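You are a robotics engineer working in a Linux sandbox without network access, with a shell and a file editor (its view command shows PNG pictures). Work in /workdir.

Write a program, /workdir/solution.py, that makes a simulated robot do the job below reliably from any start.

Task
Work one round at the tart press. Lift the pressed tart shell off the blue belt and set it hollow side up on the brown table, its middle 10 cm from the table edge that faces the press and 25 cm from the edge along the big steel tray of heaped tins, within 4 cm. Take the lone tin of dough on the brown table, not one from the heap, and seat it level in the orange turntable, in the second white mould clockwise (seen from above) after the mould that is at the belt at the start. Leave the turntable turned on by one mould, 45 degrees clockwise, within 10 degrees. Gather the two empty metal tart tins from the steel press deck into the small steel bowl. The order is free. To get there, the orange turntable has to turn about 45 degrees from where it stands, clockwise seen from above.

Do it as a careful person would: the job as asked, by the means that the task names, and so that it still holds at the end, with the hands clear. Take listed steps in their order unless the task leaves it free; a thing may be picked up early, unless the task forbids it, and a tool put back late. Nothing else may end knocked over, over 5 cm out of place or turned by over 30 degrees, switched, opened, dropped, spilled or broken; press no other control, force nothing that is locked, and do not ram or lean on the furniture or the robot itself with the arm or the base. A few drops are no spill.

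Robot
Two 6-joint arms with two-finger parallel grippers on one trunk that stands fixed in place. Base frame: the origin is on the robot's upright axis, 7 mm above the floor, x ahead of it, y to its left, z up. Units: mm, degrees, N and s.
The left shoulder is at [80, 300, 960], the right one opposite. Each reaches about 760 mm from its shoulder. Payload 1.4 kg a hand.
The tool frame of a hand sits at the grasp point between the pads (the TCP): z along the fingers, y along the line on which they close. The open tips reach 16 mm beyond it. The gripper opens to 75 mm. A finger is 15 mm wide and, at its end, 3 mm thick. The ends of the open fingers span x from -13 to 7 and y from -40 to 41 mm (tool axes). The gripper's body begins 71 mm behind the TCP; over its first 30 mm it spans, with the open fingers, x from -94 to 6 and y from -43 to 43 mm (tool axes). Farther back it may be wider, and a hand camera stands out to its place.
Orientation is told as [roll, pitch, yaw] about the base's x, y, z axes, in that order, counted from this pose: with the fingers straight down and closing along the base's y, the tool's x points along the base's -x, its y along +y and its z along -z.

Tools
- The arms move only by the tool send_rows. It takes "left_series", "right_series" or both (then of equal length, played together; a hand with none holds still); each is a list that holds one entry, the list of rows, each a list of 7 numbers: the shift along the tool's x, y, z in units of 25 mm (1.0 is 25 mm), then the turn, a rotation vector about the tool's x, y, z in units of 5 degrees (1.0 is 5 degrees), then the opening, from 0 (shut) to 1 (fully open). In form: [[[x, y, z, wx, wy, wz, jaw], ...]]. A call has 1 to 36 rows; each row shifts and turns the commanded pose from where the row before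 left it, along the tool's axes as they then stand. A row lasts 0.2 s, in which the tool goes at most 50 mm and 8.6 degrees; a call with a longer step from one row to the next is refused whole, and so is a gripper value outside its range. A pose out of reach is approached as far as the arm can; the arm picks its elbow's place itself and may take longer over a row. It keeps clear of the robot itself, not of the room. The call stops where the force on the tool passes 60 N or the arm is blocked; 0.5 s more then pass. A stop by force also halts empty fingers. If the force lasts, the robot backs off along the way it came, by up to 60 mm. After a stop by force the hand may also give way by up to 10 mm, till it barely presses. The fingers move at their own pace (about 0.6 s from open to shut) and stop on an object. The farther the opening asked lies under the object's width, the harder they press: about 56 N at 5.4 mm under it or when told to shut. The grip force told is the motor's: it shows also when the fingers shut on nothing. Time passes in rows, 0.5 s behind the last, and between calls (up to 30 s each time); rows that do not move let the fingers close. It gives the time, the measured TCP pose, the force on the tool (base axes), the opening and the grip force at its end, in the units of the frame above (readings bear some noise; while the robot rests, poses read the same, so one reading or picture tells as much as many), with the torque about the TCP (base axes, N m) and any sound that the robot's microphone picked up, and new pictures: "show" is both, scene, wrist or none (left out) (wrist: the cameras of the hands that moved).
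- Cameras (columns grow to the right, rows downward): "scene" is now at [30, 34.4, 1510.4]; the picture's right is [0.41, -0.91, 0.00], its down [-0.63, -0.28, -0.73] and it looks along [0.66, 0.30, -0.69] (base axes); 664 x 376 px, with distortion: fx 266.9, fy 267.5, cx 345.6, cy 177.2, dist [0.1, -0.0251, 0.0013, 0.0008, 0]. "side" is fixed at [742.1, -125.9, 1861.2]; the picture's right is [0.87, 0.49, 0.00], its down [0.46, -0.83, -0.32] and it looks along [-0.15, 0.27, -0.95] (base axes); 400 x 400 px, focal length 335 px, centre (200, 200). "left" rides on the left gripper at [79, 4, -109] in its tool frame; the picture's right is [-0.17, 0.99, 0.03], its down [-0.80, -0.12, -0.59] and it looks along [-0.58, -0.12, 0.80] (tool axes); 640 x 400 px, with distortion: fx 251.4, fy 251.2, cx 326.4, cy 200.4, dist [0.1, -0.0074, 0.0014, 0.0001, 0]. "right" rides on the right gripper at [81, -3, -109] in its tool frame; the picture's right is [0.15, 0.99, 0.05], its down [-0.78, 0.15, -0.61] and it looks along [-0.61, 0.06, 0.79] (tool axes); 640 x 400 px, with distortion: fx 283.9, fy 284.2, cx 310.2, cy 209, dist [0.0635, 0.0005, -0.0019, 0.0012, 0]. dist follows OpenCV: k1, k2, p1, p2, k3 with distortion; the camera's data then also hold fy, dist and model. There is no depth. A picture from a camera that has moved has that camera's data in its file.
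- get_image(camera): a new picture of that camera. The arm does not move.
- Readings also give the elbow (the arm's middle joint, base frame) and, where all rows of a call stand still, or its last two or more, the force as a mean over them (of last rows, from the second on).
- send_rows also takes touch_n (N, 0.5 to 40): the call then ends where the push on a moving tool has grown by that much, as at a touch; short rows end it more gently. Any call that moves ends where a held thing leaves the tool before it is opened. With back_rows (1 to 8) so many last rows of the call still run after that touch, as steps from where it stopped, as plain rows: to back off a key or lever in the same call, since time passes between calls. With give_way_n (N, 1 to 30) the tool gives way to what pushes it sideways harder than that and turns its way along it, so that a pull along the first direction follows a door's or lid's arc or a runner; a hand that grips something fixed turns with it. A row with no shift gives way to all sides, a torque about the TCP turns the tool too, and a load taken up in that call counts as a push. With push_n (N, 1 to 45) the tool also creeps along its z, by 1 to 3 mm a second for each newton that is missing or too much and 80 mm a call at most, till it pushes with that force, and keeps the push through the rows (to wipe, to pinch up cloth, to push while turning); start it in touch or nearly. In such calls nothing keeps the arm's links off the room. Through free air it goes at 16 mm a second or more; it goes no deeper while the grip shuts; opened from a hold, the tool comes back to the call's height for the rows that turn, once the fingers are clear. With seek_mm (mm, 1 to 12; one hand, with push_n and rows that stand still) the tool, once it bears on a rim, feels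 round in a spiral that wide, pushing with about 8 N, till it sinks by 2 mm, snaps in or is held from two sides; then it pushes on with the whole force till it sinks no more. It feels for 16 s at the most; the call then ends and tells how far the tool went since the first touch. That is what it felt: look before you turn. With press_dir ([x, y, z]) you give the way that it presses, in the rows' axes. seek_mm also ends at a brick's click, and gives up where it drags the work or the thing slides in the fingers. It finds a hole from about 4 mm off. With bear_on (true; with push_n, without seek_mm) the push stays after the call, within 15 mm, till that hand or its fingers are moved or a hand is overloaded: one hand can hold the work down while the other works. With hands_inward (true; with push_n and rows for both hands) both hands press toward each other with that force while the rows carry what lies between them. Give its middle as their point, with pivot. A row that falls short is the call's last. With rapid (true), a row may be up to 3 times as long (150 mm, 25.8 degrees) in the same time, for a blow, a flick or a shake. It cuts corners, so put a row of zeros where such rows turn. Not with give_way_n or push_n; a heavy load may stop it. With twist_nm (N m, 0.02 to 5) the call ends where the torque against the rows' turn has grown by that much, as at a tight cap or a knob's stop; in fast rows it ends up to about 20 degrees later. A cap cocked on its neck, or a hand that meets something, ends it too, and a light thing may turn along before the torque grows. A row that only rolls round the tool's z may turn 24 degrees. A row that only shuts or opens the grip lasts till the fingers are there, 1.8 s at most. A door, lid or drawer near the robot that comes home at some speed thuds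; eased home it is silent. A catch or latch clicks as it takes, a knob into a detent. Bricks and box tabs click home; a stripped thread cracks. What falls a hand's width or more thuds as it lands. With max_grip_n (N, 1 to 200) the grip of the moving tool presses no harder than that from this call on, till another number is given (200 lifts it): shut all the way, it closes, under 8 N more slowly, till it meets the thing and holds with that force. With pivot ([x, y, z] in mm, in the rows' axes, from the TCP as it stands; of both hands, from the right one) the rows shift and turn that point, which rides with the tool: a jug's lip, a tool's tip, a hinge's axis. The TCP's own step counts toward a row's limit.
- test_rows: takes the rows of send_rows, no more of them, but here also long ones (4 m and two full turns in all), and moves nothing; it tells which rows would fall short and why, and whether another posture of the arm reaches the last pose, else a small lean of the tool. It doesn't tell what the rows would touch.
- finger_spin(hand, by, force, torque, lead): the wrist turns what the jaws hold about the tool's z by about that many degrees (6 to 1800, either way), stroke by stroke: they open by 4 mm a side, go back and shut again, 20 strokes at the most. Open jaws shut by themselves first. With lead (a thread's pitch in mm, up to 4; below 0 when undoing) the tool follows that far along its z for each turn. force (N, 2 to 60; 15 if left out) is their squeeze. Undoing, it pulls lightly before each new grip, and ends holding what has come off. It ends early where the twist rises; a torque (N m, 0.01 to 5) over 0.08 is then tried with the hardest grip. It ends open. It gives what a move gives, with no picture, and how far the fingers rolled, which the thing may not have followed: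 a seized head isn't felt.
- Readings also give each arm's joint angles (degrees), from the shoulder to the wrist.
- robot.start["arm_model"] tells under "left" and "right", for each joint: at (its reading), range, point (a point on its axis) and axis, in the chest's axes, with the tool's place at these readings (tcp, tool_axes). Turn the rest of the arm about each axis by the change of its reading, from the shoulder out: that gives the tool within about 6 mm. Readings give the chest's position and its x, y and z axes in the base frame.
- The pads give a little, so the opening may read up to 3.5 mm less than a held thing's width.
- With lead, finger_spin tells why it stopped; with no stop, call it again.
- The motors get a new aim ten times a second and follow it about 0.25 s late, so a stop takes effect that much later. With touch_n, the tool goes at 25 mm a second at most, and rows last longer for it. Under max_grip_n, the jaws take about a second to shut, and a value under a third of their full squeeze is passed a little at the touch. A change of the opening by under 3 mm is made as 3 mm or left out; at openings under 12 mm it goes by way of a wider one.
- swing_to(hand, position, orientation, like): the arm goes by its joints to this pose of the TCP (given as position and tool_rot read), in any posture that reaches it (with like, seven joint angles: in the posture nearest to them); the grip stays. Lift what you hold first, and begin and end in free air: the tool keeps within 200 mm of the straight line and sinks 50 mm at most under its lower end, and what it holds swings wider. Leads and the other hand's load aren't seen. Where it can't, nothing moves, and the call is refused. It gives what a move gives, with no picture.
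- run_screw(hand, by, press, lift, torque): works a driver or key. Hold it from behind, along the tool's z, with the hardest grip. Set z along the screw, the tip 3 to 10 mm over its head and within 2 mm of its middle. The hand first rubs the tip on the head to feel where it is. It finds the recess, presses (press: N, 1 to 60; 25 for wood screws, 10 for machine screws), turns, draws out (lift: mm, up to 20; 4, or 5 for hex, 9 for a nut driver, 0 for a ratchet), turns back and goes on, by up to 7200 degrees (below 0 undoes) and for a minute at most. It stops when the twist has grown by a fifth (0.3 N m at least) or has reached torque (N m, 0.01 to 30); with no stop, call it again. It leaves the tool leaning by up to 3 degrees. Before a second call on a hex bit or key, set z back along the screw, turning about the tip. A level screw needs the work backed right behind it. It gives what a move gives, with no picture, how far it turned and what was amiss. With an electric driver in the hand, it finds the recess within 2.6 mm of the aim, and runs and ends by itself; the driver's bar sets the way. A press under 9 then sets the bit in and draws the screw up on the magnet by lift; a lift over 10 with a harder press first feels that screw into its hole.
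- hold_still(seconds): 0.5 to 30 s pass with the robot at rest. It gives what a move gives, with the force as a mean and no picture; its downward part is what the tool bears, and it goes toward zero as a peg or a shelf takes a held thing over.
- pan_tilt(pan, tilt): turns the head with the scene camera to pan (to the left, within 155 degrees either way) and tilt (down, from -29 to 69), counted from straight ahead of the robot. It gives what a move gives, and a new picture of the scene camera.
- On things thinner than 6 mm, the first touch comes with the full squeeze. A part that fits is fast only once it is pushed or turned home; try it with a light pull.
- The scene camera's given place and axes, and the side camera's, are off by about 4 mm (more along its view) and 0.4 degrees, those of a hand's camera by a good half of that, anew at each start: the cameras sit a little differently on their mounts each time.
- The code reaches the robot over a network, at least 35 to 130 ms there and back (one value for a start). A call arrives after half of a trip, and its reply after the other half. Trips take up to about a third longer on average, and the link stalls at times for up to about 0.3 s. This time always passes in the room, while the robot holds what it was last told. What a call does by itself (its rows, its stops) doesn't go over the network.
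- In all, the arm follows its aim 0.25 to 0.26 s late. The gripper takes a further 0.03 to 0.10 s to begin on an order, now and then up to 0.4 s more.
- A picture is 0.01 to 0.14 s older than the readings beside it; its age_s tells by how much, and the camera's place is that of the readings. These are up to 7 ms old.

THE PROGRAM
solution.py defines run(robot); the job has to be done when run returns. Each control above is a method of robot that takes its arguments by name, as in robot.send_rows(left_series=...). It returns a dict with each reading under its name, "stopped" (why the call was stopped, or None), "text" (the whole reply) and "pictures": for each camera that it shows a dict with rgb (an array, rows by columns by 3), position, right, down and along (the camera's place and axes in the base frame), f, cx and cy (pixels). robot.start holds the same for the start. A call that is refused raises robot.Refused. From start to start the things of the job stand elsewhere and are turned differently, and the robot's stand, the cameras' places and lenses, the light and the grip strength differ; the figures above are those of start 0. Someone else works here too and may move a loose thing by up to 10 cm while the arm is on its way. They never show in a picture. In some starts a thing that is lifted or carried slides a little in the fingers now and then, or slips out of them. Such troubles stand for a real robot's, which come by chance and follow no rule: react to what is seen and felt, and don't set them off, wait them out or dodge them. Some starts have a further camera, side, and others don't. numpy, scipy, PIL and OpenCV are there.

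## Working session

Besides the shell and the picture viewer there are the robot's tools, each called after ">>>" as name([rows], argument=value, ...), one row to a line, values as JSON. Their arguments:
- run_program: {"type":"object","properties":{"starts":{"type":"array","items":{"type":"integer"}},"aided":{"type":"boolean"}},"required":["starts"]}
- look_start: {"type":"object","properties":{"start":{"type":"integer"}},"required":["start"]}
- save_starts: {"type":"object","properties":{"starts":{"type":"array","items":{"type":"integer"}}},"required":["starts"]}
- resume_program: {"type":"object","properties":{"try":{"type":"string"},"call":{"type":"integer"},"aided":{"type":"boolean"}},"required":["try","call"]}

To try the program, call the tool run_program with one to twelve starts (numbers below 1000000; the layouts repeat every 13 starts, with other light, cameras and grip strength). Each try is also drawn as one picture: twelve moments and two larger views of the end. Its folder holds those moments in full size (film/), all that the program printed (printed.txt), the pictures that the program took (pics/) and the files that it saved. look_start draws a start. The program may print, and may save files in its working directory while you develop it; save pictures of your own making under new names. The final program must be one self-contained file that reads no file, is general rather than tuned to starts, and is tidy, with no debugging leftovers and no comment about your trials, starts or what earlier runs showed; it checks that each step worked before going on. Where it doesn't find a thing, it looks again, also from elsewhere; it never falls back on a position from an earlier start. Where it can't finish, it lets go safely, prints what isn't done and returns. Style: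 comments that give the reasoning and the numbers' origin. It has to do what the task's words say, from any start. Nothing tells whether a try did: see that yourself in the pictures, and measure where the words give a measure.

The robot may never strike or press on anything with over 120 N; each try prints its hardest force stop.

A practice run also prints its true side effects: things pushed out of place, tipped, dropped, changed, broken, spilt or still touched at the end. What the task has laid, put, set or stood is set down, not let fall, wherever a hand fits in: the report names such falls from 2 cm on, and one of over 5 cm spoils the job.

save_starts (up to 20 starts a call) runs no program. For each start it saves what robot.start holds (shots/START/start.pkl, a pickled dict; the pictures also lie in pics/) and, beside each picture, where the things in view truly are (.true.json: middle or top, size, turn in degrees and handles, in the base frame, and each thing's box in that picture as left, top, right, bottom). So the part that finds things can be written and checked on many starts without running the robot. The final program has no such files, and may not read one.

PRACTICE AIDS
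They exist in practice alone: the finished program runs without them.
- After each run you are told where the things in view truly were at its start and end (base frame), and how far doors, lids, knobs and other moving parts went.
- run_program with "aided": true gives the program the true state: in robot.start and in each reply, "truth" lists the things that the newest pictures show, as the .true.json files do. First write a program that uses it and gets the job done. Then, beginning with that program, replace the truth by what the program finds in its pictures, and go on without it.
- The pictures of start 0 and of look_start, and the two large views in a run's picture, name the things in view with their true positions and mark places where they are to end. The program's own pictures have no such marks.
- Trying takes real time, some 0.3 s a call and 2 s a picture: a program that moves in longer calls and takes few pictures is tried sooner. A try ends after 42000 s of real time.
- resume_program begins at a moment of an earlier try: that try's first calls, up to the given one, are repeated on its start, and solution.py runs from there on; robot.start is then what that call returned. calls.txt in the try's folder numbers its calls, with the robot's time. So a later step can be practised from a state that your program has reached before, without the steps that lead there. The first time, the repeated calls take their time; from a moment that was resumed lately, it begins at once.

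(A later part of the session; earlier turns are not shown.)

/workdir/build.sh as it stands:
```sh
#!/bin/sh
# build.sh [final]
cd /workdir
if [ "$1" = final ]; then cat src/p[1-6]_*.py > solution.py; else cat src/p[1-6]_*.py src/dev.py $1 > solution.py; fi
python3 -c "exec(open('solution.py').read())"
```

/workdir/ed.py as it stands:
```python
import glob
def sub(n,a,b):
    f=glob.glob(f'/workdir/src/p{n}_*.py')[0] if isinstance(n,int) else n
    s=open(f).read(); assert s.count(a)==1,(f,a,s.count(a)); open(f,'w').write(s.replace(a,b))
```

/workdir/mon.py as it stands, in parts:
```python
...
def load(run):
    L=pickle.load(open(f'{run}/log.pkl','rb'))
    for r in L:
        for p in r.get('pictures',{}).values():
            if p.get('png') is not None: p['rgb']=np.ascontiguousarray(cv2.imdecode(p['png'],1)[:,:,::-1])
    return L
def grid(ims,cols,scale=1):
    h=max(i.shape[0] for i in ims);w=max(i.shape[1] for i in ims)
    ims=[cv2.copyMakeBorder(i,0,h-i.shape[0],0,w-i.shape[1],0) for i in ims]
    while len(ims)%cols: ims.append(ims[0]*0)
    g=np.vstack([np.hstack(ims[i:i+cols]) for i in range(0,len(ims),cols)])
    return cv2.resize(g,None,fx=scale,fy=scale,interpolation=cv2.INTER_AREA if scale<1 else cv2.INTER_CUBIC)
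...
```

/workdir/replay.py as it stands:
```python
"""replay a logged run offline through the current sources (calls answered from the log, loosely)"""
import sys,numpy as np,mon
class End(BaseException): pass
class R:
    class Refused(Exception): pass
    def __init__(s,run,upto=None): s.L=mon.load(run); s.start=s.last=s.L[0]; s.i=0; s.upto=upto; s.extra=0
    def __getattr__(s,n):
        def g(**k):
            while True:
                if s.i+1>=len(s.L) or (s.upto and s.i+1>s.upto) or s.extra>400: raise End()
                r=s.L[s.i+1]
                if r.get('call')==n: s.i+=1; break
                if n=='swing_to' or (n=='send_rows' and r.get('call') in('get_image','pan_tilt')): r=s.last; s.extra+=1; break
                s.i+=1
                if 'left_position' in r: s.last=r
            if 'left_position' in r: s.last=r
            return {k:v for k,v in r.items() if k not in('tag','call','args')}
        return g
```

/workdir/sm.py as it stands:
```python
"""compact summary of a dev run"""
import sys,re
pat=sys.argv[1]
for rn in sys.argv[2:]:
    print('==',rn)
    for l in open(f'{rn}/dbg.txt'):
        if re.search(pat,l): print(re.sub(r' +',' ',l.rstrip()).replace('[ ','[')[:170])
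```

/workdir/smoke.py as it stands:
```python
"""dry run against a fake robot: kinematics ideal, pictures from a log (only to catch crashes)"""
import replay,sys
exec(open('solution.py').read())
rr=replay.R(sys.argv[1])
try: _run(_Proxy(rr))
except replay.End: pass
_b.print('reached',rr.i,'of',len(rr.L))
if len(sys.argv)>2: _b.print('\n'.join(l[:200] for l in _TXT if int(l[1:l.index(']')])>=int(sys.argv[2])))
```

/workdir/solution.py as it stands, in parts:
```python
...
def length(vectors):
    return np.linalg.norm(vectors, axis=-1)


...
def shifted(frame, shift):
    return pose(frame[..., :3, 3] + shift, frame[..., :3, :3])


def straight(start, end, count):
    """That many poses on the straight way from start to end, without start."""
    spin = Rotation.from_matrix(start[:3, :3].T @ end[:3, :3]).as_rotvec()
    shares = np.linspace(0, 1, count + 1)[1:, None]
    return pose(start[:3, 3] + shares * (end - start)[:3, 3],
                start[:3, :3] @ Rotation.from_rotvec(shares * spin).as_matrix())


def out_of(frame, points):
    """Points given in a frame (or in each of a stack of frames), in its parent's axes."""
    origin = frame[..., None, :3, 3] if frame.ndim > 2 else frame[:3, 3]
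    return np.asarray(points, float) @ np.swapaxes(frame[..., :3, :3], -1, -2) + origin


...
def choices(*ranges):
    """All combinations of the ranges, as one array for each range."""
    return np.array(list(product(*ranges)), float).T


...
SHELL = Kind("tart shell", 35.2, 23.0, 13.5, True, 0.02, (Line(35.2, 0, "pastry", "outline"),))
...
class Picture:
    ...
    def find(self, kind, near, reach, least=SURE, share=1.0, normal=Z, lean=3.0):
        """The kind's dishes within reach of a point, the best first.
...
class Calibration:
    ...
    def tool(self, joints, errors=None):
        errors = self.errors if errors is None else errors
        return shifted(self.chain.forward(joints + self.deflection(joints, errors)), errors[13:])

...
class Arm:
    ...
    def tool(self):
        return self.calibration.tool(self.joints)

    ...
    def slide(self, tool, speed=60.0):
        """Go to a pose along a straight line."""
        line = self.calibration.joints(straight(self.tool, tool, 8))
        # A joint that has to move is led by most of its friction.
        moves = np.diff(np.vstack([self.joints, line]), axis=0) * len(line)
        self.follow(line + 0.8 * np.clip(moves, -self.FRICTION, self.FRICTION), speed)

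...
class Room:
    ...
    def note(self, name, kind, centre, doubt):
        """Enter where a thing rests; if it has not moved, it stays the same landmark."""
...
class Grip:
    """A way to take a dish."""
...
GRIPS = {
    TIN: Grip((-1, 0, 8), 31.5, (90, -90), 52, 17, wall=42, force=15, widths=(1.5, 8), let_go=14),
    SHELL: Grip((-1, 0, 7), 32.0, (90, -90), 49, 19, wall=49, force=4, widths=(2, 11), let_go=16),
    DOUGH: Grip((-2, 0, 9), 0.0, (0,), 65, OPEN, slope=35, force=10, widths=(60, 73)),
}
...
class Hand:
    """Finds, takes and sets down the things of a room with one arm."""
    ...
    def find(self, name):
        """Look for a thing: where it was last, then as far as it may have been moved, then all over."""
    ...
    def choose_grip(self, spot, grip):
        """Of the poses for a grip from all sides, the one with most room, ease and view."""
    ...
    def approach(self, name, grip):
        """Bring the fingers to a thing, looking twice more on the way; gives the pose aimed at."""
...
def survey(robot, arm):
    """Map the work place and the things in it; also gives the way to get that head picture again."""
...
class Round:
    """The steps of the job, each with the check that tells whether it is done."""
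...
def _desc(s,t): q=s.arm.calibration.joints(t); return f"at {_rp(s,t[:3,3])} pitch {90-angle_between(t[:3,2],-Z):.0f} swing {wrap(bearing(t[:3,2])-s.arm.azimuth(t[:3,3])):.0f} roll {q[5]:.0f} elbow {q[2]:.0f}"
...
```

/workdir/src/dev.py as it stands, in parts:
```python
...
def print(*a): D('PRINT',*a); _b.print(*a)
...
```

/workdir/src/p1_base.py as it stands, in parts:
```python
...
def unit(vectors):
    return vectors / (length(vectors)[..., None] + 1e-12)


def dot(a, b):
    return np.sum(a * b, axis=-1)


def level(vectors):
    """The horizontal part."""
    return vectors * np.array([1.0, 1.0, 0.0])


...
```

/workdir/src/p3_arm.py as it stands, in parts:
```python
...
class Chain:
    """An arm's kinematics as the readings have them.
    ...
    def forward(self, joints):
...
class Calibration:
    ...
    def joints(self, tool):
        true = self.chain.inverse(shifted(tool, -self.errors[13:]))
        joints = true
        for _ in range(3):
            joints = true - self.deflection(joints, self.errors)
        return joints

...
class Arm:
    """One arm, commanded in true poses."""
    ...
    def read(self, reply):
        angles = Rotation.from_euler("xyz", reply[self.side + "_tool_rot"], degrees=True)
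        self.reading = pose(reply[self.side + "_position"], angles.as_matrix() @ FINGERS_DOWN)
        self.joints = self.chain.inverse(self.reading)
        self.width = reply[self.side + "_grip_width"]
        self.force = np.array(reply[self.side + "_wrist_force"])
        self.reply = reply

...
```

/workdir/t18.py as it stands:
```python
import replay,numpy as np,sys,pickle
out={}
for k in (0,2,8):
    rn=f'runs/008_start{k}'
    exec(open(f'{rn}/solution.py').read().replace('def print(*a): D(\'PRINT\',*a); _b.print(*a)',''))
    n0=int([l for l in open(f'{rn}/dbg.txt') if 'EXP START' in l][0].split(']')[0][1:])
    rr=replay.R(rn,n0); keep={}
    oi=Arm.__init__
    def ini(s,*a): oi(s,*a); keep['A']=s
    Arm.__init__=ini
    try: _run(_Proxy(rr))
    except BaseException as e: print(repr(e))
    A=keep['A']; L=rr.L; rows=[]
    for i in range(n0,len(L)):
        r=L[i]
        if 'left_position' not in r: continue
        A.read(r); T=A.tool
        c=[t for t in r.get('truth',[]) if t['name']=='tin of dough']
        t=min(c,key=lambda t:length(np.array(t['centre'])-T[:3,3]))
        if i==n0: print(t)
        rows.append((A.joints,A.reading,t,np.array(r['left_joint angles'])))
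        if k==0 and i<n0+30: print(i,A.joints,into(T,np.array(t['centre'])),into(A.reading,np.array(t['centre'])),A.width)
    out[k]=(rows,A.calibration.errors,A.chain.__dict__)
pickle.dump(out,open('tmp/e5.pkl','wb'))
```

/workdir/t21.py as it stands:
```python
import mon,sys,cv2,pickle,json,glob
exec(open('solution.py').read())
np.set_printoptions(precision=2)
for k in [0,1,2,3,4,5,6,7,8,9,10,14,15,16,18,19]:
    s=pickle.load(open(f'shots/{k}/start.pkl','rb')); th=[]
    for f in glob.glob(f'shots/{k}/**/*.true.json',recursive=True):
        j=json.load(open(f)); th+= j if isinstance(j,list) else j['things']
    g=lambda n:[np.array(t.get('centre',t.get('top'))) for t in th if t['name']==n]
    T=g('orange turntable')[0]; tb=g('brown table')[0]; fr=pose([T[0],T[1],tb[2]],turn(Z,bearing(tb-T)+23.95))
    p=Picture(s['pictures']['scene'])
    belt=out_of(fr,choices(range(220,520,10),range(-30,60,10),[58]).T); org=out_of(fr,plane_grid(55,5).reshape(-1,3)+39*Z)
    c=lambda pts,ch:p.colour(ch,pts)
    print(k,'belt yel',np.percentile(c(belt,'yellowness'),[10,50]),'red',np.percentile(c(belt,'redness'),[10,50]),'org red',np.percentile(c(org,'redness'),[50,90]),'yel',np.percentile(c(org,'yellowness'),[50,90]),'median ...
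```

>>> run_program(starts=[24,25,26,27,28,29,30,31])

```text
start 24: the program ran to its end; ended at 234 s after 147 calls; force stops 0; side effects: none; picture: runs/016_start24/film.png
truly, at the start (base frame, mm): tart shell middle [760.0, 261.0, 860.0], turned -137.0 degrees; brown table top [742.0, -44.0, 795.0], turned -132.0 degrees; tin of dough middle [637.0, 47.0, 802.0], turned 94.0 degrees; front mould top [404.0, 419.0, 852.0], turned -132.0 degrees; orange turntable middle [489.0, 524.0, 835.0], turned to -0.0 degrees (shut 0.0, open 360.0); browned tart tin middle [459.0, 295.0, 801.0], turned -22.0 degrees; small steel bowl middle [683.0, -113.0, 825.0], turned -128.0 degrees; browned tart tin middle [603.0, 282.0, 801.0], turned -137.0 degrees; tin of dough middle [427.0, -285.0, 842.0], turned -102.0 degrees; tin of dough middle [372.0, -310.0, 828.0], turned 53.0 degrees; tin of dough middle [410.0, -347.0, 827.0], turned 93.0 degrees; tin of dough middle [397.0, -256.0, 822.0], turned -51.0 degrees; tin of dough middle [443.0, -290.0, 817.0], turned 10.0 degrees; tin of dough middle [368.0, -277.0, 807.0], turned -170.0 degrees; tin of dough middle [419.0, -336.0, 807.0], turned -139.0 degrees; tin of dough middle [483.0, -344.0, 850.0], turned -51.0 degrees
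truly, at the end (base frame, mm): tart shell middle [708.0, 68.0, 802.0], turned -154.0 degrees; brown table top [742.0, -44.0, 795.0], turned -132.0 degrees; tin of dough middle [354.0, 510.0, 859.0], turned 89.0 degrees; front mould top [355.0, 511.0, 852.0], turned -178.0 degrees; orange turntable middle [489.0, 524.0, 835.0], turned to 45.6 degrees (shut 0.0, open 360.0); browned tart tin middle [681.0, -112.0, 805.0], turned -81.0 degrees; small steel bowl middle [681.0, -111.0, 825.0], turned -129.0 degrees; browned tart tin middle [681.0, -112.0, 809.0], turned -153.0 degrees; tin of dough middle [427.0, -285.0, 842.0], turned -102.0 degrees; tin of dough middle [372.0, -310.0, 828.0], turned 53.0 degrees; tin of dough middle [410.0, -347.0, 827.0], turned 93.0 degrees; tin of dough middle [397.0, -256.0, 822.0], turned -51.0 degrees; tin of dough middle [443.0, -290.0, 817.0], turned 10.0 degrees; tin of dough middle [368.0, -277.0, 807.0], turned -170.0 degrees; tin of dough middle [419.0, -336.0, 807.0], turned -139.0 degrees; tin of dough middle [483.0, -344.0, 850.0], turned -51.0 degrees
truly, parts that move: orange turntable turns from 0 (shut) to 360 (open) degrees: -0 at the start, -0 to 45.6 on the way, 45.6 at the end; third ejector pin slides from 0 (shut) to 14 (open) mm: -0 at the start, -0 to -0 on the way, -0 at the end; second ejector pin slides from 0 (shut) to 14 (open) mm: -0 at the start, -0 to -0 on the way, -0 at the end
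The round is done.

start 25: the program ran to its end; ended at 252 s after 155 calls; force stops 0; side effects: none; picture: runs/016_start25/film.png
truly, at the start (base frame, mm): tart shell middle [747.0, 311.0, 855.0], turned -135.0 degrees; brown table top [706.0, 18.0, 790.0], turned -133.0 degrees; tin of dough middle [636.0, 158.0, 798.0], turned -18.0 degrees; front mould top [376.0, 486.0, 848.0], turned -133.0 degrees; orange turntable middle [462.0, 589.0, 831.0], turned to -0.0 degrees (shut 0.0, open 360.0); browned tart tin middle [468.0, 348.0, 797.0], turned -133.0 degrees; small steel bowl middle [620.0, 1.0, 821.0], turned 24.0 degrees; browned tart tin middle [568.0, 363.0, 797.0], turned -58.0 degrees; tin of dough middle [442.0, -278.0, 846.0], turned -52.0 degrees; tin of dough middle [370.0, -280.0, 823.0], turned 92.0 degrees; tin of dough middle [451.0, -291.0, 832.0], turned 90.0 degrees; tin of dough middle [444.0, -351.0, 845.0], turned 71.0 degrees; tin of dough middle [401.0, -363.0, 821.0], turned 61.0 degrees; tin of dough middle [379.0, -269.0, 803.0], turned -140.0 degrees; tin of dough middle [450.0, -263.0, 817.0], turned 156.0 degrees; tin of dough middle [403.0, -351.0, 803.0], turned 60.0 degrees
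truly, at the end (base frame, mm): tart shell middle [672.0, 130.0, 798.0], turned -153.0 degrees; brown table top [706.0, 18.0, 790.0], turned -133.0 degrees; tin of dough middle [326.0, 580.0, 855.0], turned -22.0 degrees; front mould top [327.0, 579.0, 848.0], turned -179.0 degrees; orange turntable middle [462.0, 589.0, 831.0], turned to 45.9 degrees (shut 0.0, open 360.0); small steel bowl middle [615.0, 3.0, 821.0], turned 22.0 degrees; browned tart tin middle [614.0, 4.0, 806.0], turned -108.0 degrees; tin of dough middle [442.0, -278.0, 846.0], turned -52.0 degrees; tin of dough middle [370.0, -280.0, 823.0], turned 92.0 degrees; tin of dough middle [451.0, -291.0, 832.0], turned 90.0 degrees; tin of dough middle [444.0, -351.0, 845.0], turned 71.0 degrees; tin of dough middle [401.0, -363.0, 821.0], turned 61.0 degrees; tin of dough middle [379.0, -269.0, 803.0], turned -140.0 degrees; tin of dough middle [450.0, -263.0, 817.0], turned 156.0 degrees; tin of dough middle [403.0, -351.0, 803.0], turned 60.0 degrees; tin of dough middle [388.0, -218.0, 838.0], turned -102.0 degrees
truly, parts that move: orange turntable turns from 0 (shut) to 360 (open) degrees: -0 at the start, -0 to 45.9 on the way, 45.9 at the end; third ejector pin slides from 0 (shut) to 14 (open) mm: -0 at the start, -0 to -0 on the way, -0 at the end; second ejector pin slides from 0 (shut) to 14 (open) mm: -0 at the start, -0 to -0 on the way, -0 at the end
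The round is done.

start 26: the simulator could not run this start; take another

start 27: the program ran to its end; ended at 275 s after 159 calls; force stops 0; side effects: none; picture: runs/016_start27/film.png
truly, at the start (base frame, mm): tart shell middle [743.0, 334.0, 869.0], turned -131.0 degrees; brown table top [712.0, 25.0, 804.0], turned -133.0 degrees; tin of dough middle [628.0, 155.0, 811.0], turned -166.0 degrees; front mould top [385.0, 496.0, 861.0], turned -133.0 degrees; orange turntable middle [472.0, 599.0, 844.0], turned to -0.0 degrees (shut 0.0, open 360.0); browned tart tin middle [439.0, 370.0, 810.0], turned -151.0 degrees; small steel bowl middle [596.0, -38.0, 834.0], turned 71.0 degrees; browned tart tin middle [576.0, 372.0, 810.0], turned -58.0 degrees; tin of dough middle [373.0, -269.0, 836.0], turned 92.0 degrees; tin of dough middle [445.0, -268.0, 860.0], turned -52.0 degrees; tin of dough middle [446.0, -341.0, 858.0], turned 70.0 degrees; tin of dough middle [454.0, -281.0, 845.0], turned 90.0 degrees; tin of dough middle [403.0, -353.0, 834.0], turned 61.0 degrees; tin of dough middle [406.0, -340.0, 816.0], turned 60.0 degrees; tin of dough middle [382.0, -259.0, 816.0], turned -140.0 degrees; tin of dough middle [330.0, -315.0, 831.0], turned 140.0 degrees
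truly, at the end (base frame, mm): tart shell middle [674.0, 142.0, 811.0], turned -151.0 degrees; brown table top [712.0, 25.0, 804.0], turned -133.0 degrees; tin of dough middle [338.0, 587.0, 868.0], turned -179.0 degrees; front mould top [338.0, 588.0, 861.0], turned -178.0 degrees; orange turntable middle [472.0, 599.0, 844.0], turned to 45.1 degrees (shut 0.0, open 360.0); browned tart tin middle [595.0, -37.0, 814.0], turned 140.0 degrees; small steel bowl middle [594.0, -37.0, 834.0], turned 71.0 degrees; browned tart tin middle [595.0, -37.0, 819.0], turned -112.0 degrees; tin of dough middle [373.0, -269.0, 836.0], turned 92.0 degrees; tin of dough middle [445.0, -268.0, 860.0], turned -52.0 degrees; tin of dough middle [446.0, -341.0, 858.0], turned 70.0 degrees; tin of dough middle [454.0, -281.0, 845.0], turned 90.0 degrees; tin of dough middle [403.0, -353.0, 834.0], turned 61.0 degrees; tin of dough middle [406.0, -340.0, 816.0], turned 60.0 degrees; tin of dough middle [382.0, -259.0, 816.0], turned -140.0 degrees; tin of dough middle [330.0, -315.0, 831.0], turned 140.0 degrees
truly, parts that move: orange turntable turns from 0 (shut) to 360 (open) degrees: -0 at the start, -0 to 45.1 on the way, 45.1 at the end; third ejector pin slides from 0 (shut) to 14 (open) mm: -0 at the start, -0 to -0 on the way, -0 at the end; second ejector pin slides from 0 (shut) to 14 (open) mm: -0 at the start, -0 to -0 on the way, -0 at the end
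Trouble: the tin of dough does not show where it was.
The round is done.

start 28: the program ran to its end; ended at 263 s after 151 calls; force stops 0; side effects: none; picture: runs/016_start28/film.png
truly, at the start (base frame, mm): tart shell middle [718.0, 375.0, 859.0], turned -134.0 degrees; brown table top [705.0, 82.0, 795.0], turned -129.0 degrees; tin of dough middle [633.0, 218.0, 802.0], turned -10.0 degrees; front mould top [341.0, 524.0, 852.0], turned -129.0 degrees; orange turntable middle [419.0, 634.0, 835.0], turned to -0.0 degrees (shut 0.0, open 360.0); browned tart tin middle [443.0, 394.0, 801.0], turned -129.0 degrees; small steel bowl middle [582.0, 94.0, 825.0], turned 61.0 degrees; browned tart tin middle [541.0, 416.0, 801.0], turned -54.0 degrees; tin of dough middle [429.0, -321.0, 825.0], turned 65.0 degrees; tin of dough middle [353.0, -288.0, 821.0], turned 145.0 degrees; tin of dough middle [471.0, -305.0, 849.0], turned 75.0 degrees; tin of dough middle [431.0, -308.0, 807.0], turned 64.0 degrees; tin of dough middle [392.0, -240.0, 827.0], turned 96.0 degrees; tin of dough middle [354.0, -289.0, 807.0], turned -128.0 degrees; checked cloth middle [197.0, 645.0, 794.0], its own corners [[164.0, 718.0, 736.0], [105.0, 569.0, 781.0], [263.0, 550.0, 796.0], [281.0, 733.0, 798.0]], 87% lying open; dough crumb middle [255.0, 672.0, 835.0], turned -29.0 degrees
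truly, at the end (base frame, mm): tart shell middle [665.0, 193.0, 802.0], turned -164.0 degrees; brown table top [705.0, 82.0, 795.0], turned -129.0 degrees; tin of dough middle [285.0, 611.0, 859.0], turned -2.0 degrees; orange turntable middle [419.0, 634.0, 835.0], turned to 44.7 degrees (shut 0.0, open 360.0); browned tart tin middle [583.0, 95.0, 805.0], turned -156.0 degrees; small steel bowl middle [582.0, 94.0, 825.0], turned 61.0 degrees; browned tart tin middle [582.0, 94.0, 810.0], turned -85.0 degrees; tin of dough middle [429.0, -321.0, 825.0], turned 65.0 degrees; tin of dough middle [353.0, -288.0, 821.0], turned 145.0 degrees; tin of dough middle [471.0, -305.0, 849.0], turned 75.0 degrees; tin of dough middle [431.0, -308.0, 807.0], turned 64.0 degrees; tin of dough middle [392.0, -240.0, 827.0], turned 96.0 degrees; tin of dough middle [413.0, -328.0, 793.0], turned 125.0 degrees; tin of dough middle [464.0, -233.0, 850.0], turned -47.0 degrees; tin of dough middle [400.0, -229.0, 807.0], turned -135.0 degrees; tin of dough middle [474.0, -245.0, 836.0], turned 95.0 degrees
truly, parts that move: orange turntable turns from 0 (shut) to 360 (open) degrees: -0 at the start, -0 to 44.7 on the way, 44.7 at the end; third ejector pin slides from 0 (shut) to 14 (open) mm: -0 at the start, -0 to -0 on the way, -0 at the end; second ejector pin slides from 0 (shut) to 14 (open) mm: -0 at the start, -0 to -0 on the way, -0 at the end; first ejector pin slides from 0 (shut) to 14 (open) mm: -0 at the start, -0 to -0 on the way, -0 at the end
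Trouble: the tart shell does not show where it was.
The round is done.

start 29: the program ran to its end; ended at 242 s after 146 calls; force stops 0; side effects: none; picture: runs/016_start29/film.png
truly, at the start (base frame, mm): tart shell middle [794.0, 237.0, 867.0], turned -134.0 degrees; brown table top [756.0, -68.0, 802.0], turned -134.0 degrees; tin of dough middle [647.0, 28.0, 809.0], turned 128.0 degrees; front mould top [433.0, 405.0, 859.0], turned -134.0 degrees; orange turntable middle [521.0, 508.0, 843.0], turned to -0.0 degrees (shut 0.0, open 360.0); browned tart tin middle [523.0, 266.0, 809.0], turned -134.0 degrees; small steel bowl middle [612.0, -118.0, 833.0], turned -15.0 degrees; browned tart tin middle [623.0, 279.0, 809.0], turned -59.0 degrees; tin of dough middle [434.0, -298.0, 850.0], turned -103.0 degrees; tin of dough middle [378.0, -322.0, 836.0], turned 52.0 degrees; tin of dough middle [405.0, -269.0, 830.0], turned -53.0 degrees; tin of dough middle [375.0, -289.0, 815.0], turned -172.0 degrees; tin of dough middle [450.0, -304.0, 825.0], turned 8.0 degrees; tin of dough middle [415.0, -360.0, 834.0], turned 91.0 degrees; tin of dough middle [392.0, -222.0, 838.0], turned 175.0 degrees; tin of dough middle [424.0, -350.0, 815.0], turned -141.0 degrees
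truly, at the end (base frame, mm): tart shell middle [710.0, 55.0, 809.0], turned -150.0 degrees; brown table top [756.0, -68.0, 802.0], turned -134.0 degrees; tin of dough middle [386.0, 506.0, 867.0], turned 122.0 degrees; front mould top [386.0, 506.0, 859.0], turned 177.0 degrees; orange turntable middle [521.0, 508.0, 843.0], turned to 48.7 degrees (shut 0.0, open 360.0); browned tart tin middle [611.0, -117.0, 813.0], turned 176.0 degrees; small steel bowl middle [611.0, -117.0, 833.0], turned -14.0 degrees; browned tart tin middle [607.0, -109.0, 822.0], turned -114.0 degrees; tin of dough middle [434.0, -298.0, 850.0], turned -103.0 degrees; tin of dough middle [378.0, -322.0, 836.0], turned 52.0 degrees; tin of dough middle [405.0, -269.0, 830.0], turned -53.0 degrees; tin of dough middle [375.0, -289.0, 815.0], turned -172.0 degrees; tin of dough middle [450.0, -304.0, 825.0], turned 8.0 degrees; tin of dough middle [415.0, -360.0, 834.0], turned 91.0 degrees; tin of dough middle [392.0, -222.0, 838.0], turned 175.0 degrees; tin of dough middle [424.0, -350.0, 815.0], turned -141.0 degrees
truly, parts that move: orange turntable turns from 0 (shut) to 360 (open) degrees: -0 at the start, -0 to 48.7 on the way, 48.7 at the end; third ejector pin slides from 0 (shut) to 14 (open) mm: -0 at the start, -0 to -0 on the way, -0 at the end; second ejector pin slides from 0 (shut) to 14 (open) mm: -0 at the start, -0 to -0 on the way, -0 at the end
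The round is done.

start 30: the program ran to its end; ended at 208 s after 131 calls; force stops 0; side effects: shell was dragged, not carried; picture: runs/016_start30/film.png
truly, at the start (base frame, mm): tart shell middle [770.0, 255.0, 873.0], turned -135.0 degrees; brown table top [740.0, -41.0, 808.0], turned -132.0 degrees; tin of dough middle [679.0, 87.0, 815.0], turned 178.0 degrees; front mould top [403.0, 422.0, 865.0], turned -132.0 degrees; orange turntable middle [488.0, 527.0, 849.0], turned to -0.0 degrees (shut 0.0, open 360.0); browned tart tin middle [497.0, 286.0, 815.0], turned -132.0 degrees; small steel bowl middle [620.0, -74.0, 838.0], turned 45.0 degrees; browned tart tin middle [597.0, 302.0, 815.0], turned -57.0 degrees; tin of dough middle [319.0, -282.0, 825.0], turned 123.0 degrees; tin of dough middle [294.0, -266.0, 832.0], turned -69.0 degrees; tin of dough middle [371.0, -307.0, 841.0], turned 53.0 degrees; tin of dough middle [315.0, -338.0, 806.0], turned 6.0 degrees; tin of dough middle [366.0, -273.0, 821.0], turned -170.0 degrees; tin of dough middle [325.0, -213.0, 850.0], turned 177.0 degrees; tin of dough middle [255.0, -283.0, 806.0], turned 11.0 degrees; tin of dough middle [320.0, -336.0, 792.0], turned 72.0 degrees
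truly, at the end (base frame, mm): tart shell middle [847.0, 215.0, 869.0], turned -134.0 degrees; brown table top [740.0, -41.0, 808.0], turned -132.0 degrees; tin of dough middle [354.0, 514.0, 873.0], turned 170.0 degrees; front mould top [353.0, 516.0, 865.0], turned -178.0 degrees; orange turntable middle [488.0, 527.0, 849.0], turned to 46.2 degrees (shut 0.0, open 360.0); browned tart tin middle [619.0, -74.0, 819.0], turned -179.0 degrees; small steel bowl middle [619.0, -74.0, 838.0], turned 45.0 degrees; browned tart tin middle [619.0, -73.0, 824.0], turned -135.0 degrees; tin of dough middle [319.0, -282.0, 825.0], turned 123.0 degrees; tin of dough middle [294.0, -266.0, 832.0], turned -69.0 degrees; tin of dough middle [371.0, -307.0, 841.0], turned 53.0 degrees; tin of dough middle [315.0, -338.0, 806.0], turned 6.0 degrees; tin of dough middle [366.0, -273.0, 821.0], turned -170.0 degrees; tin of dough middle [325.0, -213.0, 850.0], turned 177.0 degrees; tin of dough middle [255.0, -283.0, 806.0], turned 11.0 degrees; tin of dough middle [320.0, -336.0, 792.0], turned 72.0 degrees
truly, parts that move: orange turntable turns from 0 (shut) to 360 (open) degrees: -0 at the start, -0 to 46.2 on the way, 46.2 at the end; third ejector pin slides from 0 (shut) to 14 (open) mm: -0 at the start, -0 to -0 on the way, -0 at the end; second ejector pin slides from 0 (shut) to 14 (open) mm: -0 at the start, -0 to -0 on the way, -0 at the end
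Trouble: the tart shell does not show where it was.
Trouble: the hand cannot get at the tart shell.
Trouble: the hand cannot get at the tart shell.
Not done: set the tart shell on the table.

start 31: the program ran to its end; ended at 244 s after 152 calls; force stops 0; side effects: none; picture: runs/016_start31/film.png
truly, at the start (base frame, mm): tart shell middle [429.0, 750.0, 860.0], turned -89.0 degrees; brown table top [604.0, 506.0, 795.0], turned -91.0 degrees; tin of dough middle [473.0, 530.0, 803.0], turned 53.0 degrees; front mould top [45.0, 631.0, 853.0], turned -91.0 degrees; orange turntable middle [40.0, 766.0, 836.0], turned to -0.0 degrees (shut 0.0, open 360.0); browned tart tin middle [191.0, 576.0, 802.0], turned 96.0 degrees; small steel bowl middle [536.0, 401.0, 826.0], turned -111.0 degrees; browned tart tin middle [274.0, 674.0, 802.0], turned -33.0 degrees; dough crumb middle [109.0, 615.0, 835.0], turned -91.0 degrees; second ejector pin middle [139.0, 674.0, 841.0], slid to -0.0 (shut 0.0, open 14.0); third ejector pin middle [45.0, 631.0, 841.0], slid to -0.0 (shut 0.0, open 14.0); first ejector pin middle [174.0, 771.0, 841.0], slid to -0.0 (shut 0.0, open 14.0); fourth ejector pin middle [-52.0, 667.0, 841.0], slid to -0.0 (shut 0.0, open 14.0); sweep arm middle [142.0, 859.0, 888.0], slid to 0.0 (shut 0.0, open 130.0); eighth ejector pin middle [131.0, 865.0, 841.0], slid to -0.0 (shut 0.0, open 14.0); slotted guard door middle [33.0, 836.0, 995.0], turned to 0.0 degrees (shut 0.0, open 110.0)
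truly, at the end (base frame, mm): tart shell middle [506.0, 570.0, 803.0], turned -107.0 degrees; brown table top [604.0, 506.0, 795.0], turned -91.0 degrees; tin of dough middle [-53.0, 670.0, 860.0], turned 70.0 degrees; front mould top [-55.0, 670.0, 853.0], turned -138.0 degrees; orange turntable middle [40.0, 766.0, 836.0], turned to 46.9 degrees (shut 0.0, open 360.0); browned tart tin middle [536.0, 401.0, 806.0], turned 52.0 degrees; small steel bowl middle [536.0, 401.0, 826.0], turned -111.0 degrees; browned tart tin middle [536.0, 401.0, 810.0], turned -91.0 degrees; tin of dough middle [410.0, 241.0, 808.0], turned 93.0 degrees; tin of dough middle [410.0, 232.0, 794.0], turned -145.0 degrees; tin of dough middle [399.0, 4.0, 794.0], turned 52.0 degrees; tin of dough middle [407.0, 234.0, 779.0], turned -20.0 degrees; tin of dough middle [481.0, 2.0, 793.0], turned 47.0 degrees; tin of dough middle [409.0, 9.0, 779.0], turned -100.0 degrees; tin of dough middle [409.0, 10.0, 765.0], turned 4.0 degrees; tin of dough middle [484.0, 7.0, 779.0], turned 113.0 degrees
truly, parts that move: orange turntable turns from 0 (shut) to 360 (open) degrees: -0 at the start, -0 to 46.9 on the way, 46.9 at the end; second ejector pin slides from 0 (shut) to 14 (open) mm: -0 at the start, -0 to -0 on the way, -0 at the end; third ejector pin slides from 0 (shut) to 14 (open) mm: -0 at the start, -0 to -0 on the way, -0 at the end; first ejector pin slides from 0 (shut) to 14 (open) mm: -0 at the start, -0 to -0 on the way, -0 at the end; fourth ejector pin slides from 0 (shut) to 14 (open) mm: -0 at the start, -0 to -0 on the way, -0 at the end; sweep arm slides from 0 (shut) to 130 (open) mm: 0 at the start, 0 to 0 on the way, 0 at the end; eighth ejector pin slides from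 0 (shut) to 14 (open) mm: -0 at the start, -0 to -0 on the way, -0 at the end; slotted guard door turns from 0 (shut) to 110 (open) degrees: 0 at the start, 0 to 0 on the way, 0 at the end
The round is done.
```

```bash
cd /workdir && cp solution.py old/sol_016.py; python3 sm.py 'PRINT|shell' runs/016_start30 runs/016_start28 | cut -c1-120 | head -40; python3 - <<'EOF'
import mon,cv2,numpy as np
A=mon.load('runs/016_start30')
def P(L,lo,hi): return [cv2.putText(r['pictures']['left']['rgb'][:,:,::-1].copy(),str(i),(5,25),0,0.8,(0,255,0),2) for i,r in enumerate(L) if lo<=i<=hi and 'left' in r.get('pictures',{}) and 'shell' in r['tag']+'shell'*(i>55)]
ims=P(A,58,76)
cv2.imwrite('tmp/a.png',mon.grid(ims[-4:],2,0.8))
EOF
```

```text
== runs/016_start30
[16] cal [1.2 -0.8 -0.5 1.3 -1.9 -1.6 1.4 6.1 6.7 0.3] mount [-0.3 0.4 0.5] axis [490.8 533.7 816.3] {'first empty tin':
[60] look shell[-2.7_0.8_-0.9]
[60] spot tart shell 15 [388.7 -14.4 71.4] s 0.93 lean 2 el 47
[60] grip tart shell at [359.1 -37.1 76.2] pitch 41 swing -0 roll 88 elbow 45
[63] spot tart shell 15 NONE
[63] PRINT Trouble: the tart shell does not show where it was.
[68] spot tart shell 15 NONE
[68] spot tart shell 130 [470.9 6.7 66.9] s 0.81 lean 2 el 37
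[68] PRINT Trouble: the hand cannot get at the tart shell.
[127] look shell[4.6_-2.3_-2.7]
[127] spot tart shell 15 [473.2 7.1 66.4] s 0.89 lean 2 el 30
[127] PRINT Trouble: the hand cannot get at the tart shell.
[131] PRINT Not done: set the tart shell on the table.
== runs/016_start28
[16] cal [0.4 -0.6 -0.4 1.1 -0.7 -1.1 1.5 1. 1.2 -0.9] mount [-3.7 -0.5 3.7] axis [417.7 635.4 800.7] {'first empty tin'
[61] look shell[-1.9_-0.3_-0.3]
[61] spot tart shell 15 [392.9 -17. 71.3] s 0.95 lean 2 el 57
[61] grip tart shell at [366.4 -42.2 76.6] pitch 49 swing -0 roll 87 elbow 57
[64] spot tart shell 15 NONE
[64] PRINT Trouble: the tart shell does not show where it was.
[69] spot tart shell 15 NONE
[69] spot tart shell 130 [447.9 21.2 68.5] s 0.88 lean 2 el 46
[69] grip tart shell at [420.3 -4.4 72.8] pitch 37 swing -0 roll 88 elbow 44
[72] look shell[3.1_2._-1.5]
[72] spot tart shell 15 [447.9 24.3 68.1] s 0.93 lean 2 el 40
[75] spot tart shell 15 [447.8 24.2 67.7] s 0.89 lean 2 el 30
[91] spot tart shell 15 [466.1 -190.7 13.8] s 0.96 lean 1 el 65
[150] look shell[0.8_0.5_3.2]
[150] spot tart shell 15 [467.7 -190. 14.1] s 0.95 lean 0 el 64
[151] PRINT The round is done.
```

View /workdir/tmp/a.png

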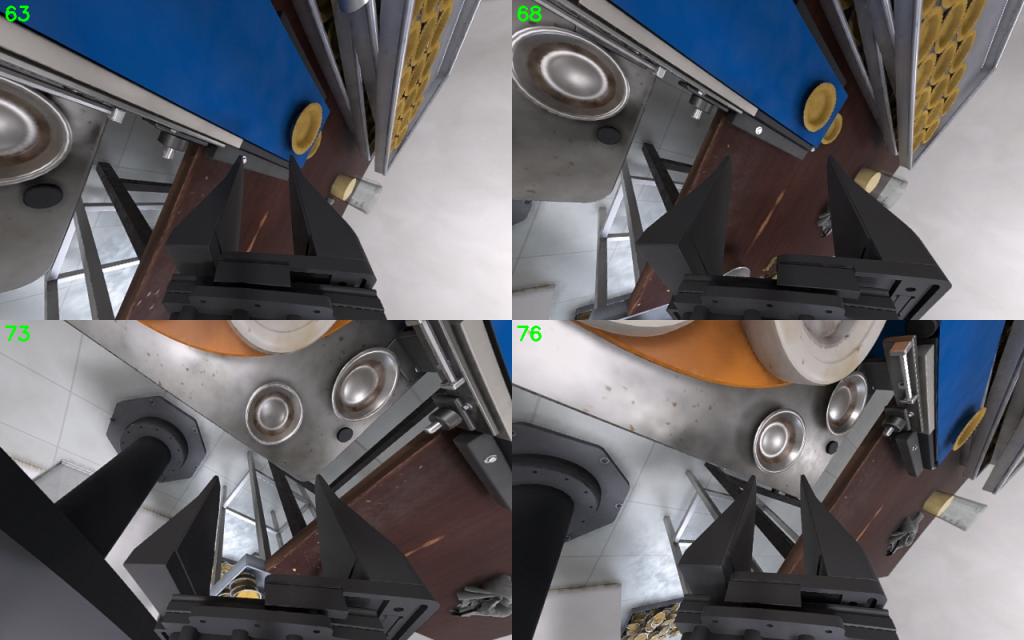

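```bash
cd /workdir && grep -l 008_ t*.py; cat e5.py | head -50; wc -l t18.py t19.py t21.py; cat t19.py | head -40
```

```text
t18.py

def _run(robot):
    arm=Arm(robot,'left'); R=Round(arm,survey(robot,arm)); R.calibrate(); h=R.hand
    h.find('tin of dough'); h.take('tin of dough'); arm.set_jaws(0,30)
    arm.slide(shifted(arm.tool,130*Z-60*unit(level(arm.tool[:3,2]))))
    D('EXP START')
    rng=np.random.default_rng(1)
    az0=arm.azimuth(h.origin.centre)
    Chain.LOW[2]=8
    def ok(q): return h.clearance(arm.calibration.tool(np.linspace(arm.joints,q,12)),margin=25).min()>25
    for az,sh,pitch,roll in ((az0-10,55,135,0),(az0+5,55,145,0),(az0-10,62,125,30)):
        for el in (60,50,42,36,31,27,23,19,15,11,15,19,23,27,31,36,42,50):
            s=sh-(el-30)*0.55
            q=np.array([az,s,el,pitch-s-el,0,roll])
            if ok(q):
                try: arm.follow([q],120)
                except Trouble as t: D(t); arm.anchor()
    n=0
    for _ in range(3000):
        el=rng.uniform(25,135); s=rng.uniform(5,65); pitch=rng.uniform(120,165)
        q=np.array([az0+rng.uniform(-25,45),s,el,pitch-s-el,rng.uniform(-20,20),rng.uniform(-40,100)])
        t=arm.calibration.tool(q)
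        if -60<q[3]<90 and t[2,3]<R.room.level+260 and ok(q):
            arm.follow([q],150); n+=1
            if n>=60: break
  24 t18.py
  22 t19.py
  13 t21.py
  59 total
import pickle,numpy as np
exec(''.join(open(f'src/{f}.py').read() for f in ('p1_base','p2_vision','p3_arm')))
np.set_printoptions(precision=2,suppress=True,linewidth=200)
out=pickle.load(open('tmp/e5.pkl','rb'))
for k,(rows,err,cd) in out.items():
    ch=Chain.__new__(Chain); ch.__dict__=cd
    q=np.array([r[0] for r in rows]); p=np.array([r[2]['centre'] for r in rows]); yaw=np.array([r[2]['yaw'] for r in rows]); tilt=np.array([r[2]['tilt'] for r in rows],float)
    keep=q[:,2]>36; q,p,yaw,tilt=q[keep],p[keep],yaw[keep],tilt[keep]
    print('start',k,len(q),'online',err[[0,1,2,3,4,5,12,13,14,15]])
    T0=ch.forward(q); R0=T0[0,:3,:3].T@turn(Z,yaw[0])
    def dq(x,gain):
        d=x[:6]+0*q
        if gain: d=d+x[6:12]*np.radians(q-Calibration.MID_POSTURE)
        return d
    for gain in (0,1):
        def rp(x):
            T=ch.forward(q+dq(x,gain)); return np.r_[(T[:,:3,3]+T[:,:3,:3]@(np.array([-4,0,14])+x[12:15])+x[15:18]-p).ravel(),x[:12]/3,x[12:15]/3,x[15:]/3]
        s=least_squares(rp,np.zeros(18)); print(' pos gain',gain,'rms',np.sqrt(np.mean(s.fun[:-18]**2)).round(2),s.x)
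        def ro(x):
            R=ch.forward(q+dq(x,gain))[:,:3,:3]@R0@Rotation.from_rotvec(x[12:15],degrees=True).as_matrix()
            return np.r_[wrap(bearing(R[:,:,0])-yaw)/.4,(angle_between(R[:,:,2],Z)-tilt)/.4,x/3]
        s=least_squares(ro,np.zeros(15),loss='soft_l1'); print(' ori gain',gain,'med',np.median(np.abs(s.fun[:-15])*.4).round(2),s.x)
```

```bash
cd /workdir && cat > t27.py <<'EOF'
import pickle,numpy as np
exec(''.join(open(f'src/{f}.py').read() for f in ('p1_base','p2_vision','p3_arm')))
np.set_printoptions(precision=1,suppress=True,linewidth=200)
out=pickle.load(open('tmp/e5.pkl','rb'))
for k,(rows,err,cd) in out.items():
    ch=Chain.__new__(Chain); ch.__dict__=cd
    q=np.array([r[0] for r in rows]); p=np.array([r[2]['centre'] for r in rows]); keep=q[:,2]>36
    def res(x):
        T=ch.forward(q+x[:6]); return p-(T[:,:3,3]+T[:,:3,:3]@(np.array([-4,0,14])+x[6:9])+x[9:12])
    s=least_squares(lambda x:np.r_[res(x)[keep].ravel(),x/3]); r=res(s.x); rad=dot(r,unit(level(p-ch.base)))
    print('start',k,s.x)
    print('  ',' '.join(f"{q[i,2]:.0f}:({rad[i]:.0f},{r[i,2]:.0f})" for i in range(18)))
L=pickle.load(open('runs/008_start8/log.pkl','rb'))
class F: start=L[0]
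a=Arm(F,'left'); print(L[0]['arm_model']['left']['range'])
o=[]
for r in L[1:]:
    if 'left_joint angles' in r:
        a.read(r); j=r['left_joint angles']
        if a.joints[2]<40: o.append((round(a.joints[2],1),round(j[3]-13.78,1)))
print(np.array(o[:12]).T)
EOF
python3 t27.py
```

```text
Traceback (most recent call last):
  File "/workdir/t27.py", line 10, in <module>
    s=least_squares(lambda x:np.r_[res(x)[keep].ravel(),x/3]); r=res(s.x); rad=dot(r,unit(level(p-ch.base)))
TypeError: least_squares() missing 1 required positional argument: 'x0'
```

```bash
cd /workdir && sed -i 's|ravel(),x/3\]);|ravel(),x/3],np.zeros(12));|' t27.py && python3 t27.py
```

```text
start 0 [-0.8 -0.   0.2  3.5  2.1  1.4  4.   2.1 -2.3 14.4 -3.9 -3. ]
   51:(-0,-1) 60:(-0,1) 51:(-0,1) 43:(0,0) 37:(0,0) 32:(-1,0) 28:(-3,-1) 24:(-5,-1) 19:(-6,-3) 16:(-7,-3) 12:(-8,-4) 14:(-8,-5) 18:(-6,-4) 23:(-5,-4) 26:(-3,-3) 31:(-2,-3) 36:(-1,-2) 42:(-0,-2)
start 2 [ 1.1  0.2 -0.   1.1 -2.8 -0.7  3.6 -1.1 -2.8  2.8  0.1 -0.2]
   49:(-0,0) 60:(0,0) 50:(0,1) 43:(0,1) 37:(-0,1) 31:(-0,1) 28:(-0,0) 25:(-0,0) 20:(0,0) 15:(-0,0) 12:(-1,-0) 16:(-0,-1) 18:(-1,-2) 23:(-0,-1) 26:(-0,-1) 31:(-0,-2) 36:(-1,-1) 42:(-0,-2)
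start 8 [-0.5 -0.1  0.3  0.2  1.7 -0.7  9.2 -1.  -6.1  2.3 -1.  -1.3]
   53:(-1,-1) 60:(-1,-1) 51:(-0,-0) 43:(0,0) 37:(0,-0) 31:(-0,-1) 27:(0,-1) 23:(0,-0) 19:(-0,-1) 15:(-0,-1) 12:(1,-1) 14:(-0,-2) 18:(-0,-3) 22:(0,-2) 26:(-0,-2) 30:(0,-2) 35:(-0,-2) 41:(-0,-2)
[[-148.0, 173.0], [-88.0, 118.0], [0.0, 0.0], [2.0, 175.0], [-88.0, 88.0], [2.0, 178.0], [-118.0, 118.0]]
[[33.4 36.6 31.2 26.9 23.1 18.8 14.6 12.  13.7 18.2 22.4 26.3]
 [33.1 36.5 31.2 27.  23.1 19.2 14.9 10.5 14.1 18.1 22.4 26.2]]
```

```bash
cd /workdir && python3 - <<'EOF'
from ed import sub
sub(3,'''    # The arm model's ranges in these angles, less 3 degrees. The elbow stays bent,
    # since rows fall short at the least error when the arm is straight.
    LOW = np.array([-145.0, -85.0, 14.0, -71.0, -85.0, -115.0])''','''    # The arm model's ranges in these angles, less 3 degrees. The elbow stays bent,
    # since rows fall short at the least error when the arm is straight.
    LOW = np.array([-145.0, -85.0, 7.0, -71.0, -85.0, -115.0])''')
sub(3,'''toward a pose out of reach the arm is all but straight."""''','''toward one out of reach, 3 mm short of a straight arm."""''')
sub(3,'-1, 0.978))','-1, 0.976))')
sub(3,'''        """A cost for poses near the joints' limits, infinite for those that leave no room to correct.

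        Under 45 degrees at the elbow the arm's height scatters by millimetres,
        and at 24 degrees it can reach only 7 mm farther.
        """
        joints = self.calibration.joints(tools)
        free = ((joints > Chain.LOW + 3) & (joints < Chain.HIGH - 3)).all(-1) & (joints[..., 2] > 24)
        return np.where(free, np.maximum(45 - joints[..., 2], 0) / 7, np.inf)
''','''        """A cost for poses that stretch the arm, infinite for those beyond its reach or its joints' limits.

        Under 45 degrees at the elbow the arm's height scatters by millimetres,
        and under 24 degrees less than 8 mm are left to correct with.
        """
        joints = self.calibration.joints(tools)
        short = length((self.calibration.tool(joints) - tools)[..., :3, 3])
        free = ((joints > Chain.LOW + 3) & (joints < Chain.HIGH - 3)).all(-1) & (short < 2)
        return np.where(free, np.interp(joints[..., 2], (12, 24, 45), (15, 3, 0)) + 5 * short, np.inf)
''')
sub(3,'(-50, 0, 50), (-71, -100)','(-43, 0, 43), (-71, -100)')
sub(5,'choices(range(-90, 91, 10), np.arange(grip.pitch + 8, 18, -2), grip.rolls)','choices(range(-90, 91, 6), np.arange(grip.pitch + 8, 10, -2), grip.rolls)')
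EOF
cat > e8.py <<'EOF'
_cal=Round.calibrate
def _w(s):
    _cal(s); h=s.hand; h.find('tart shell')
    with suppress(Trouble):
        c=s.room.things['tart shell'].centre; out=level(c-s.arm.chain.base-s.arm.calibration.errors[13:])
        t=h.approach('tart shell',Grip((-1,0,7),50.0,(90,),13,0,slope=80))
        e=shifted(t,(792-length(out)+8)*unit(out))
        s.arm.slide(e,25.0); s.arm.slide(shifted(t,40*Z-10*unit(out)))
    s.room.note('tart shell',SHELL,c+40*unit(out),np.inf)
Round.calibrate=_w
EOF
./build.sh e8.py && python3 smoke.py runs/013_start21 | tail -3; cat > t28.py <<'EOF'
"""reach map for the shell on the belt"""
import replay,time
exec(open('solution.py').read())
rr=replay.R('runs/016_start30'); arm=Arm(rr,'left'); room,lo=survey(rr,arm); h=Hand(arm,room,lo)
for v in (-14,7,25,45):
    o=[]
    for u in range(420,530,4):
        room.note('tart shell',SHELL,out_of(room.frame,[u,v,0]),np.inf); sp=room.things['tart shell']
        try: t=h.choose_grip(sp,GRIPS[SHELL]); o.append(f"{length(level(sp.centre-arm.chain.base)):.0f}:"+_desc(h,t).split('] ')[1].replace('pitch ','p').replace(' swing ','s').replace(' roll ','r').replace(' elbow ','e'))
        except Hopeless: break
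    _b.print(v,o[-9::2])
EOF
python3 t28.py
```

```text
Trouble: the tin of dough is not between the fingers.
reached 182 of 183
-14 ['766:p31s-6r92e27', '772:p29s-6r92e26', '779:p27s-6r92e24', '785:p25s-6r92e21', '792:p25s-6r92e13']
7 ['762:p31s-6r92e30', '769:p31s-6r92e24', '775:p29s-13r96e24', '782:p27s-13r95e22', '788:p27s-13r95e13']
25 ['764:p31s-6r92e28', '771:p29s-6r92e27', '777:p27s-6r92e26', '783:p27s-13r95e21', '789:p27s-13r95e13']
45 ['774:p29s-13r96e25', '780:p27s-13r95e24', '786:p27s-13r95e16']
```

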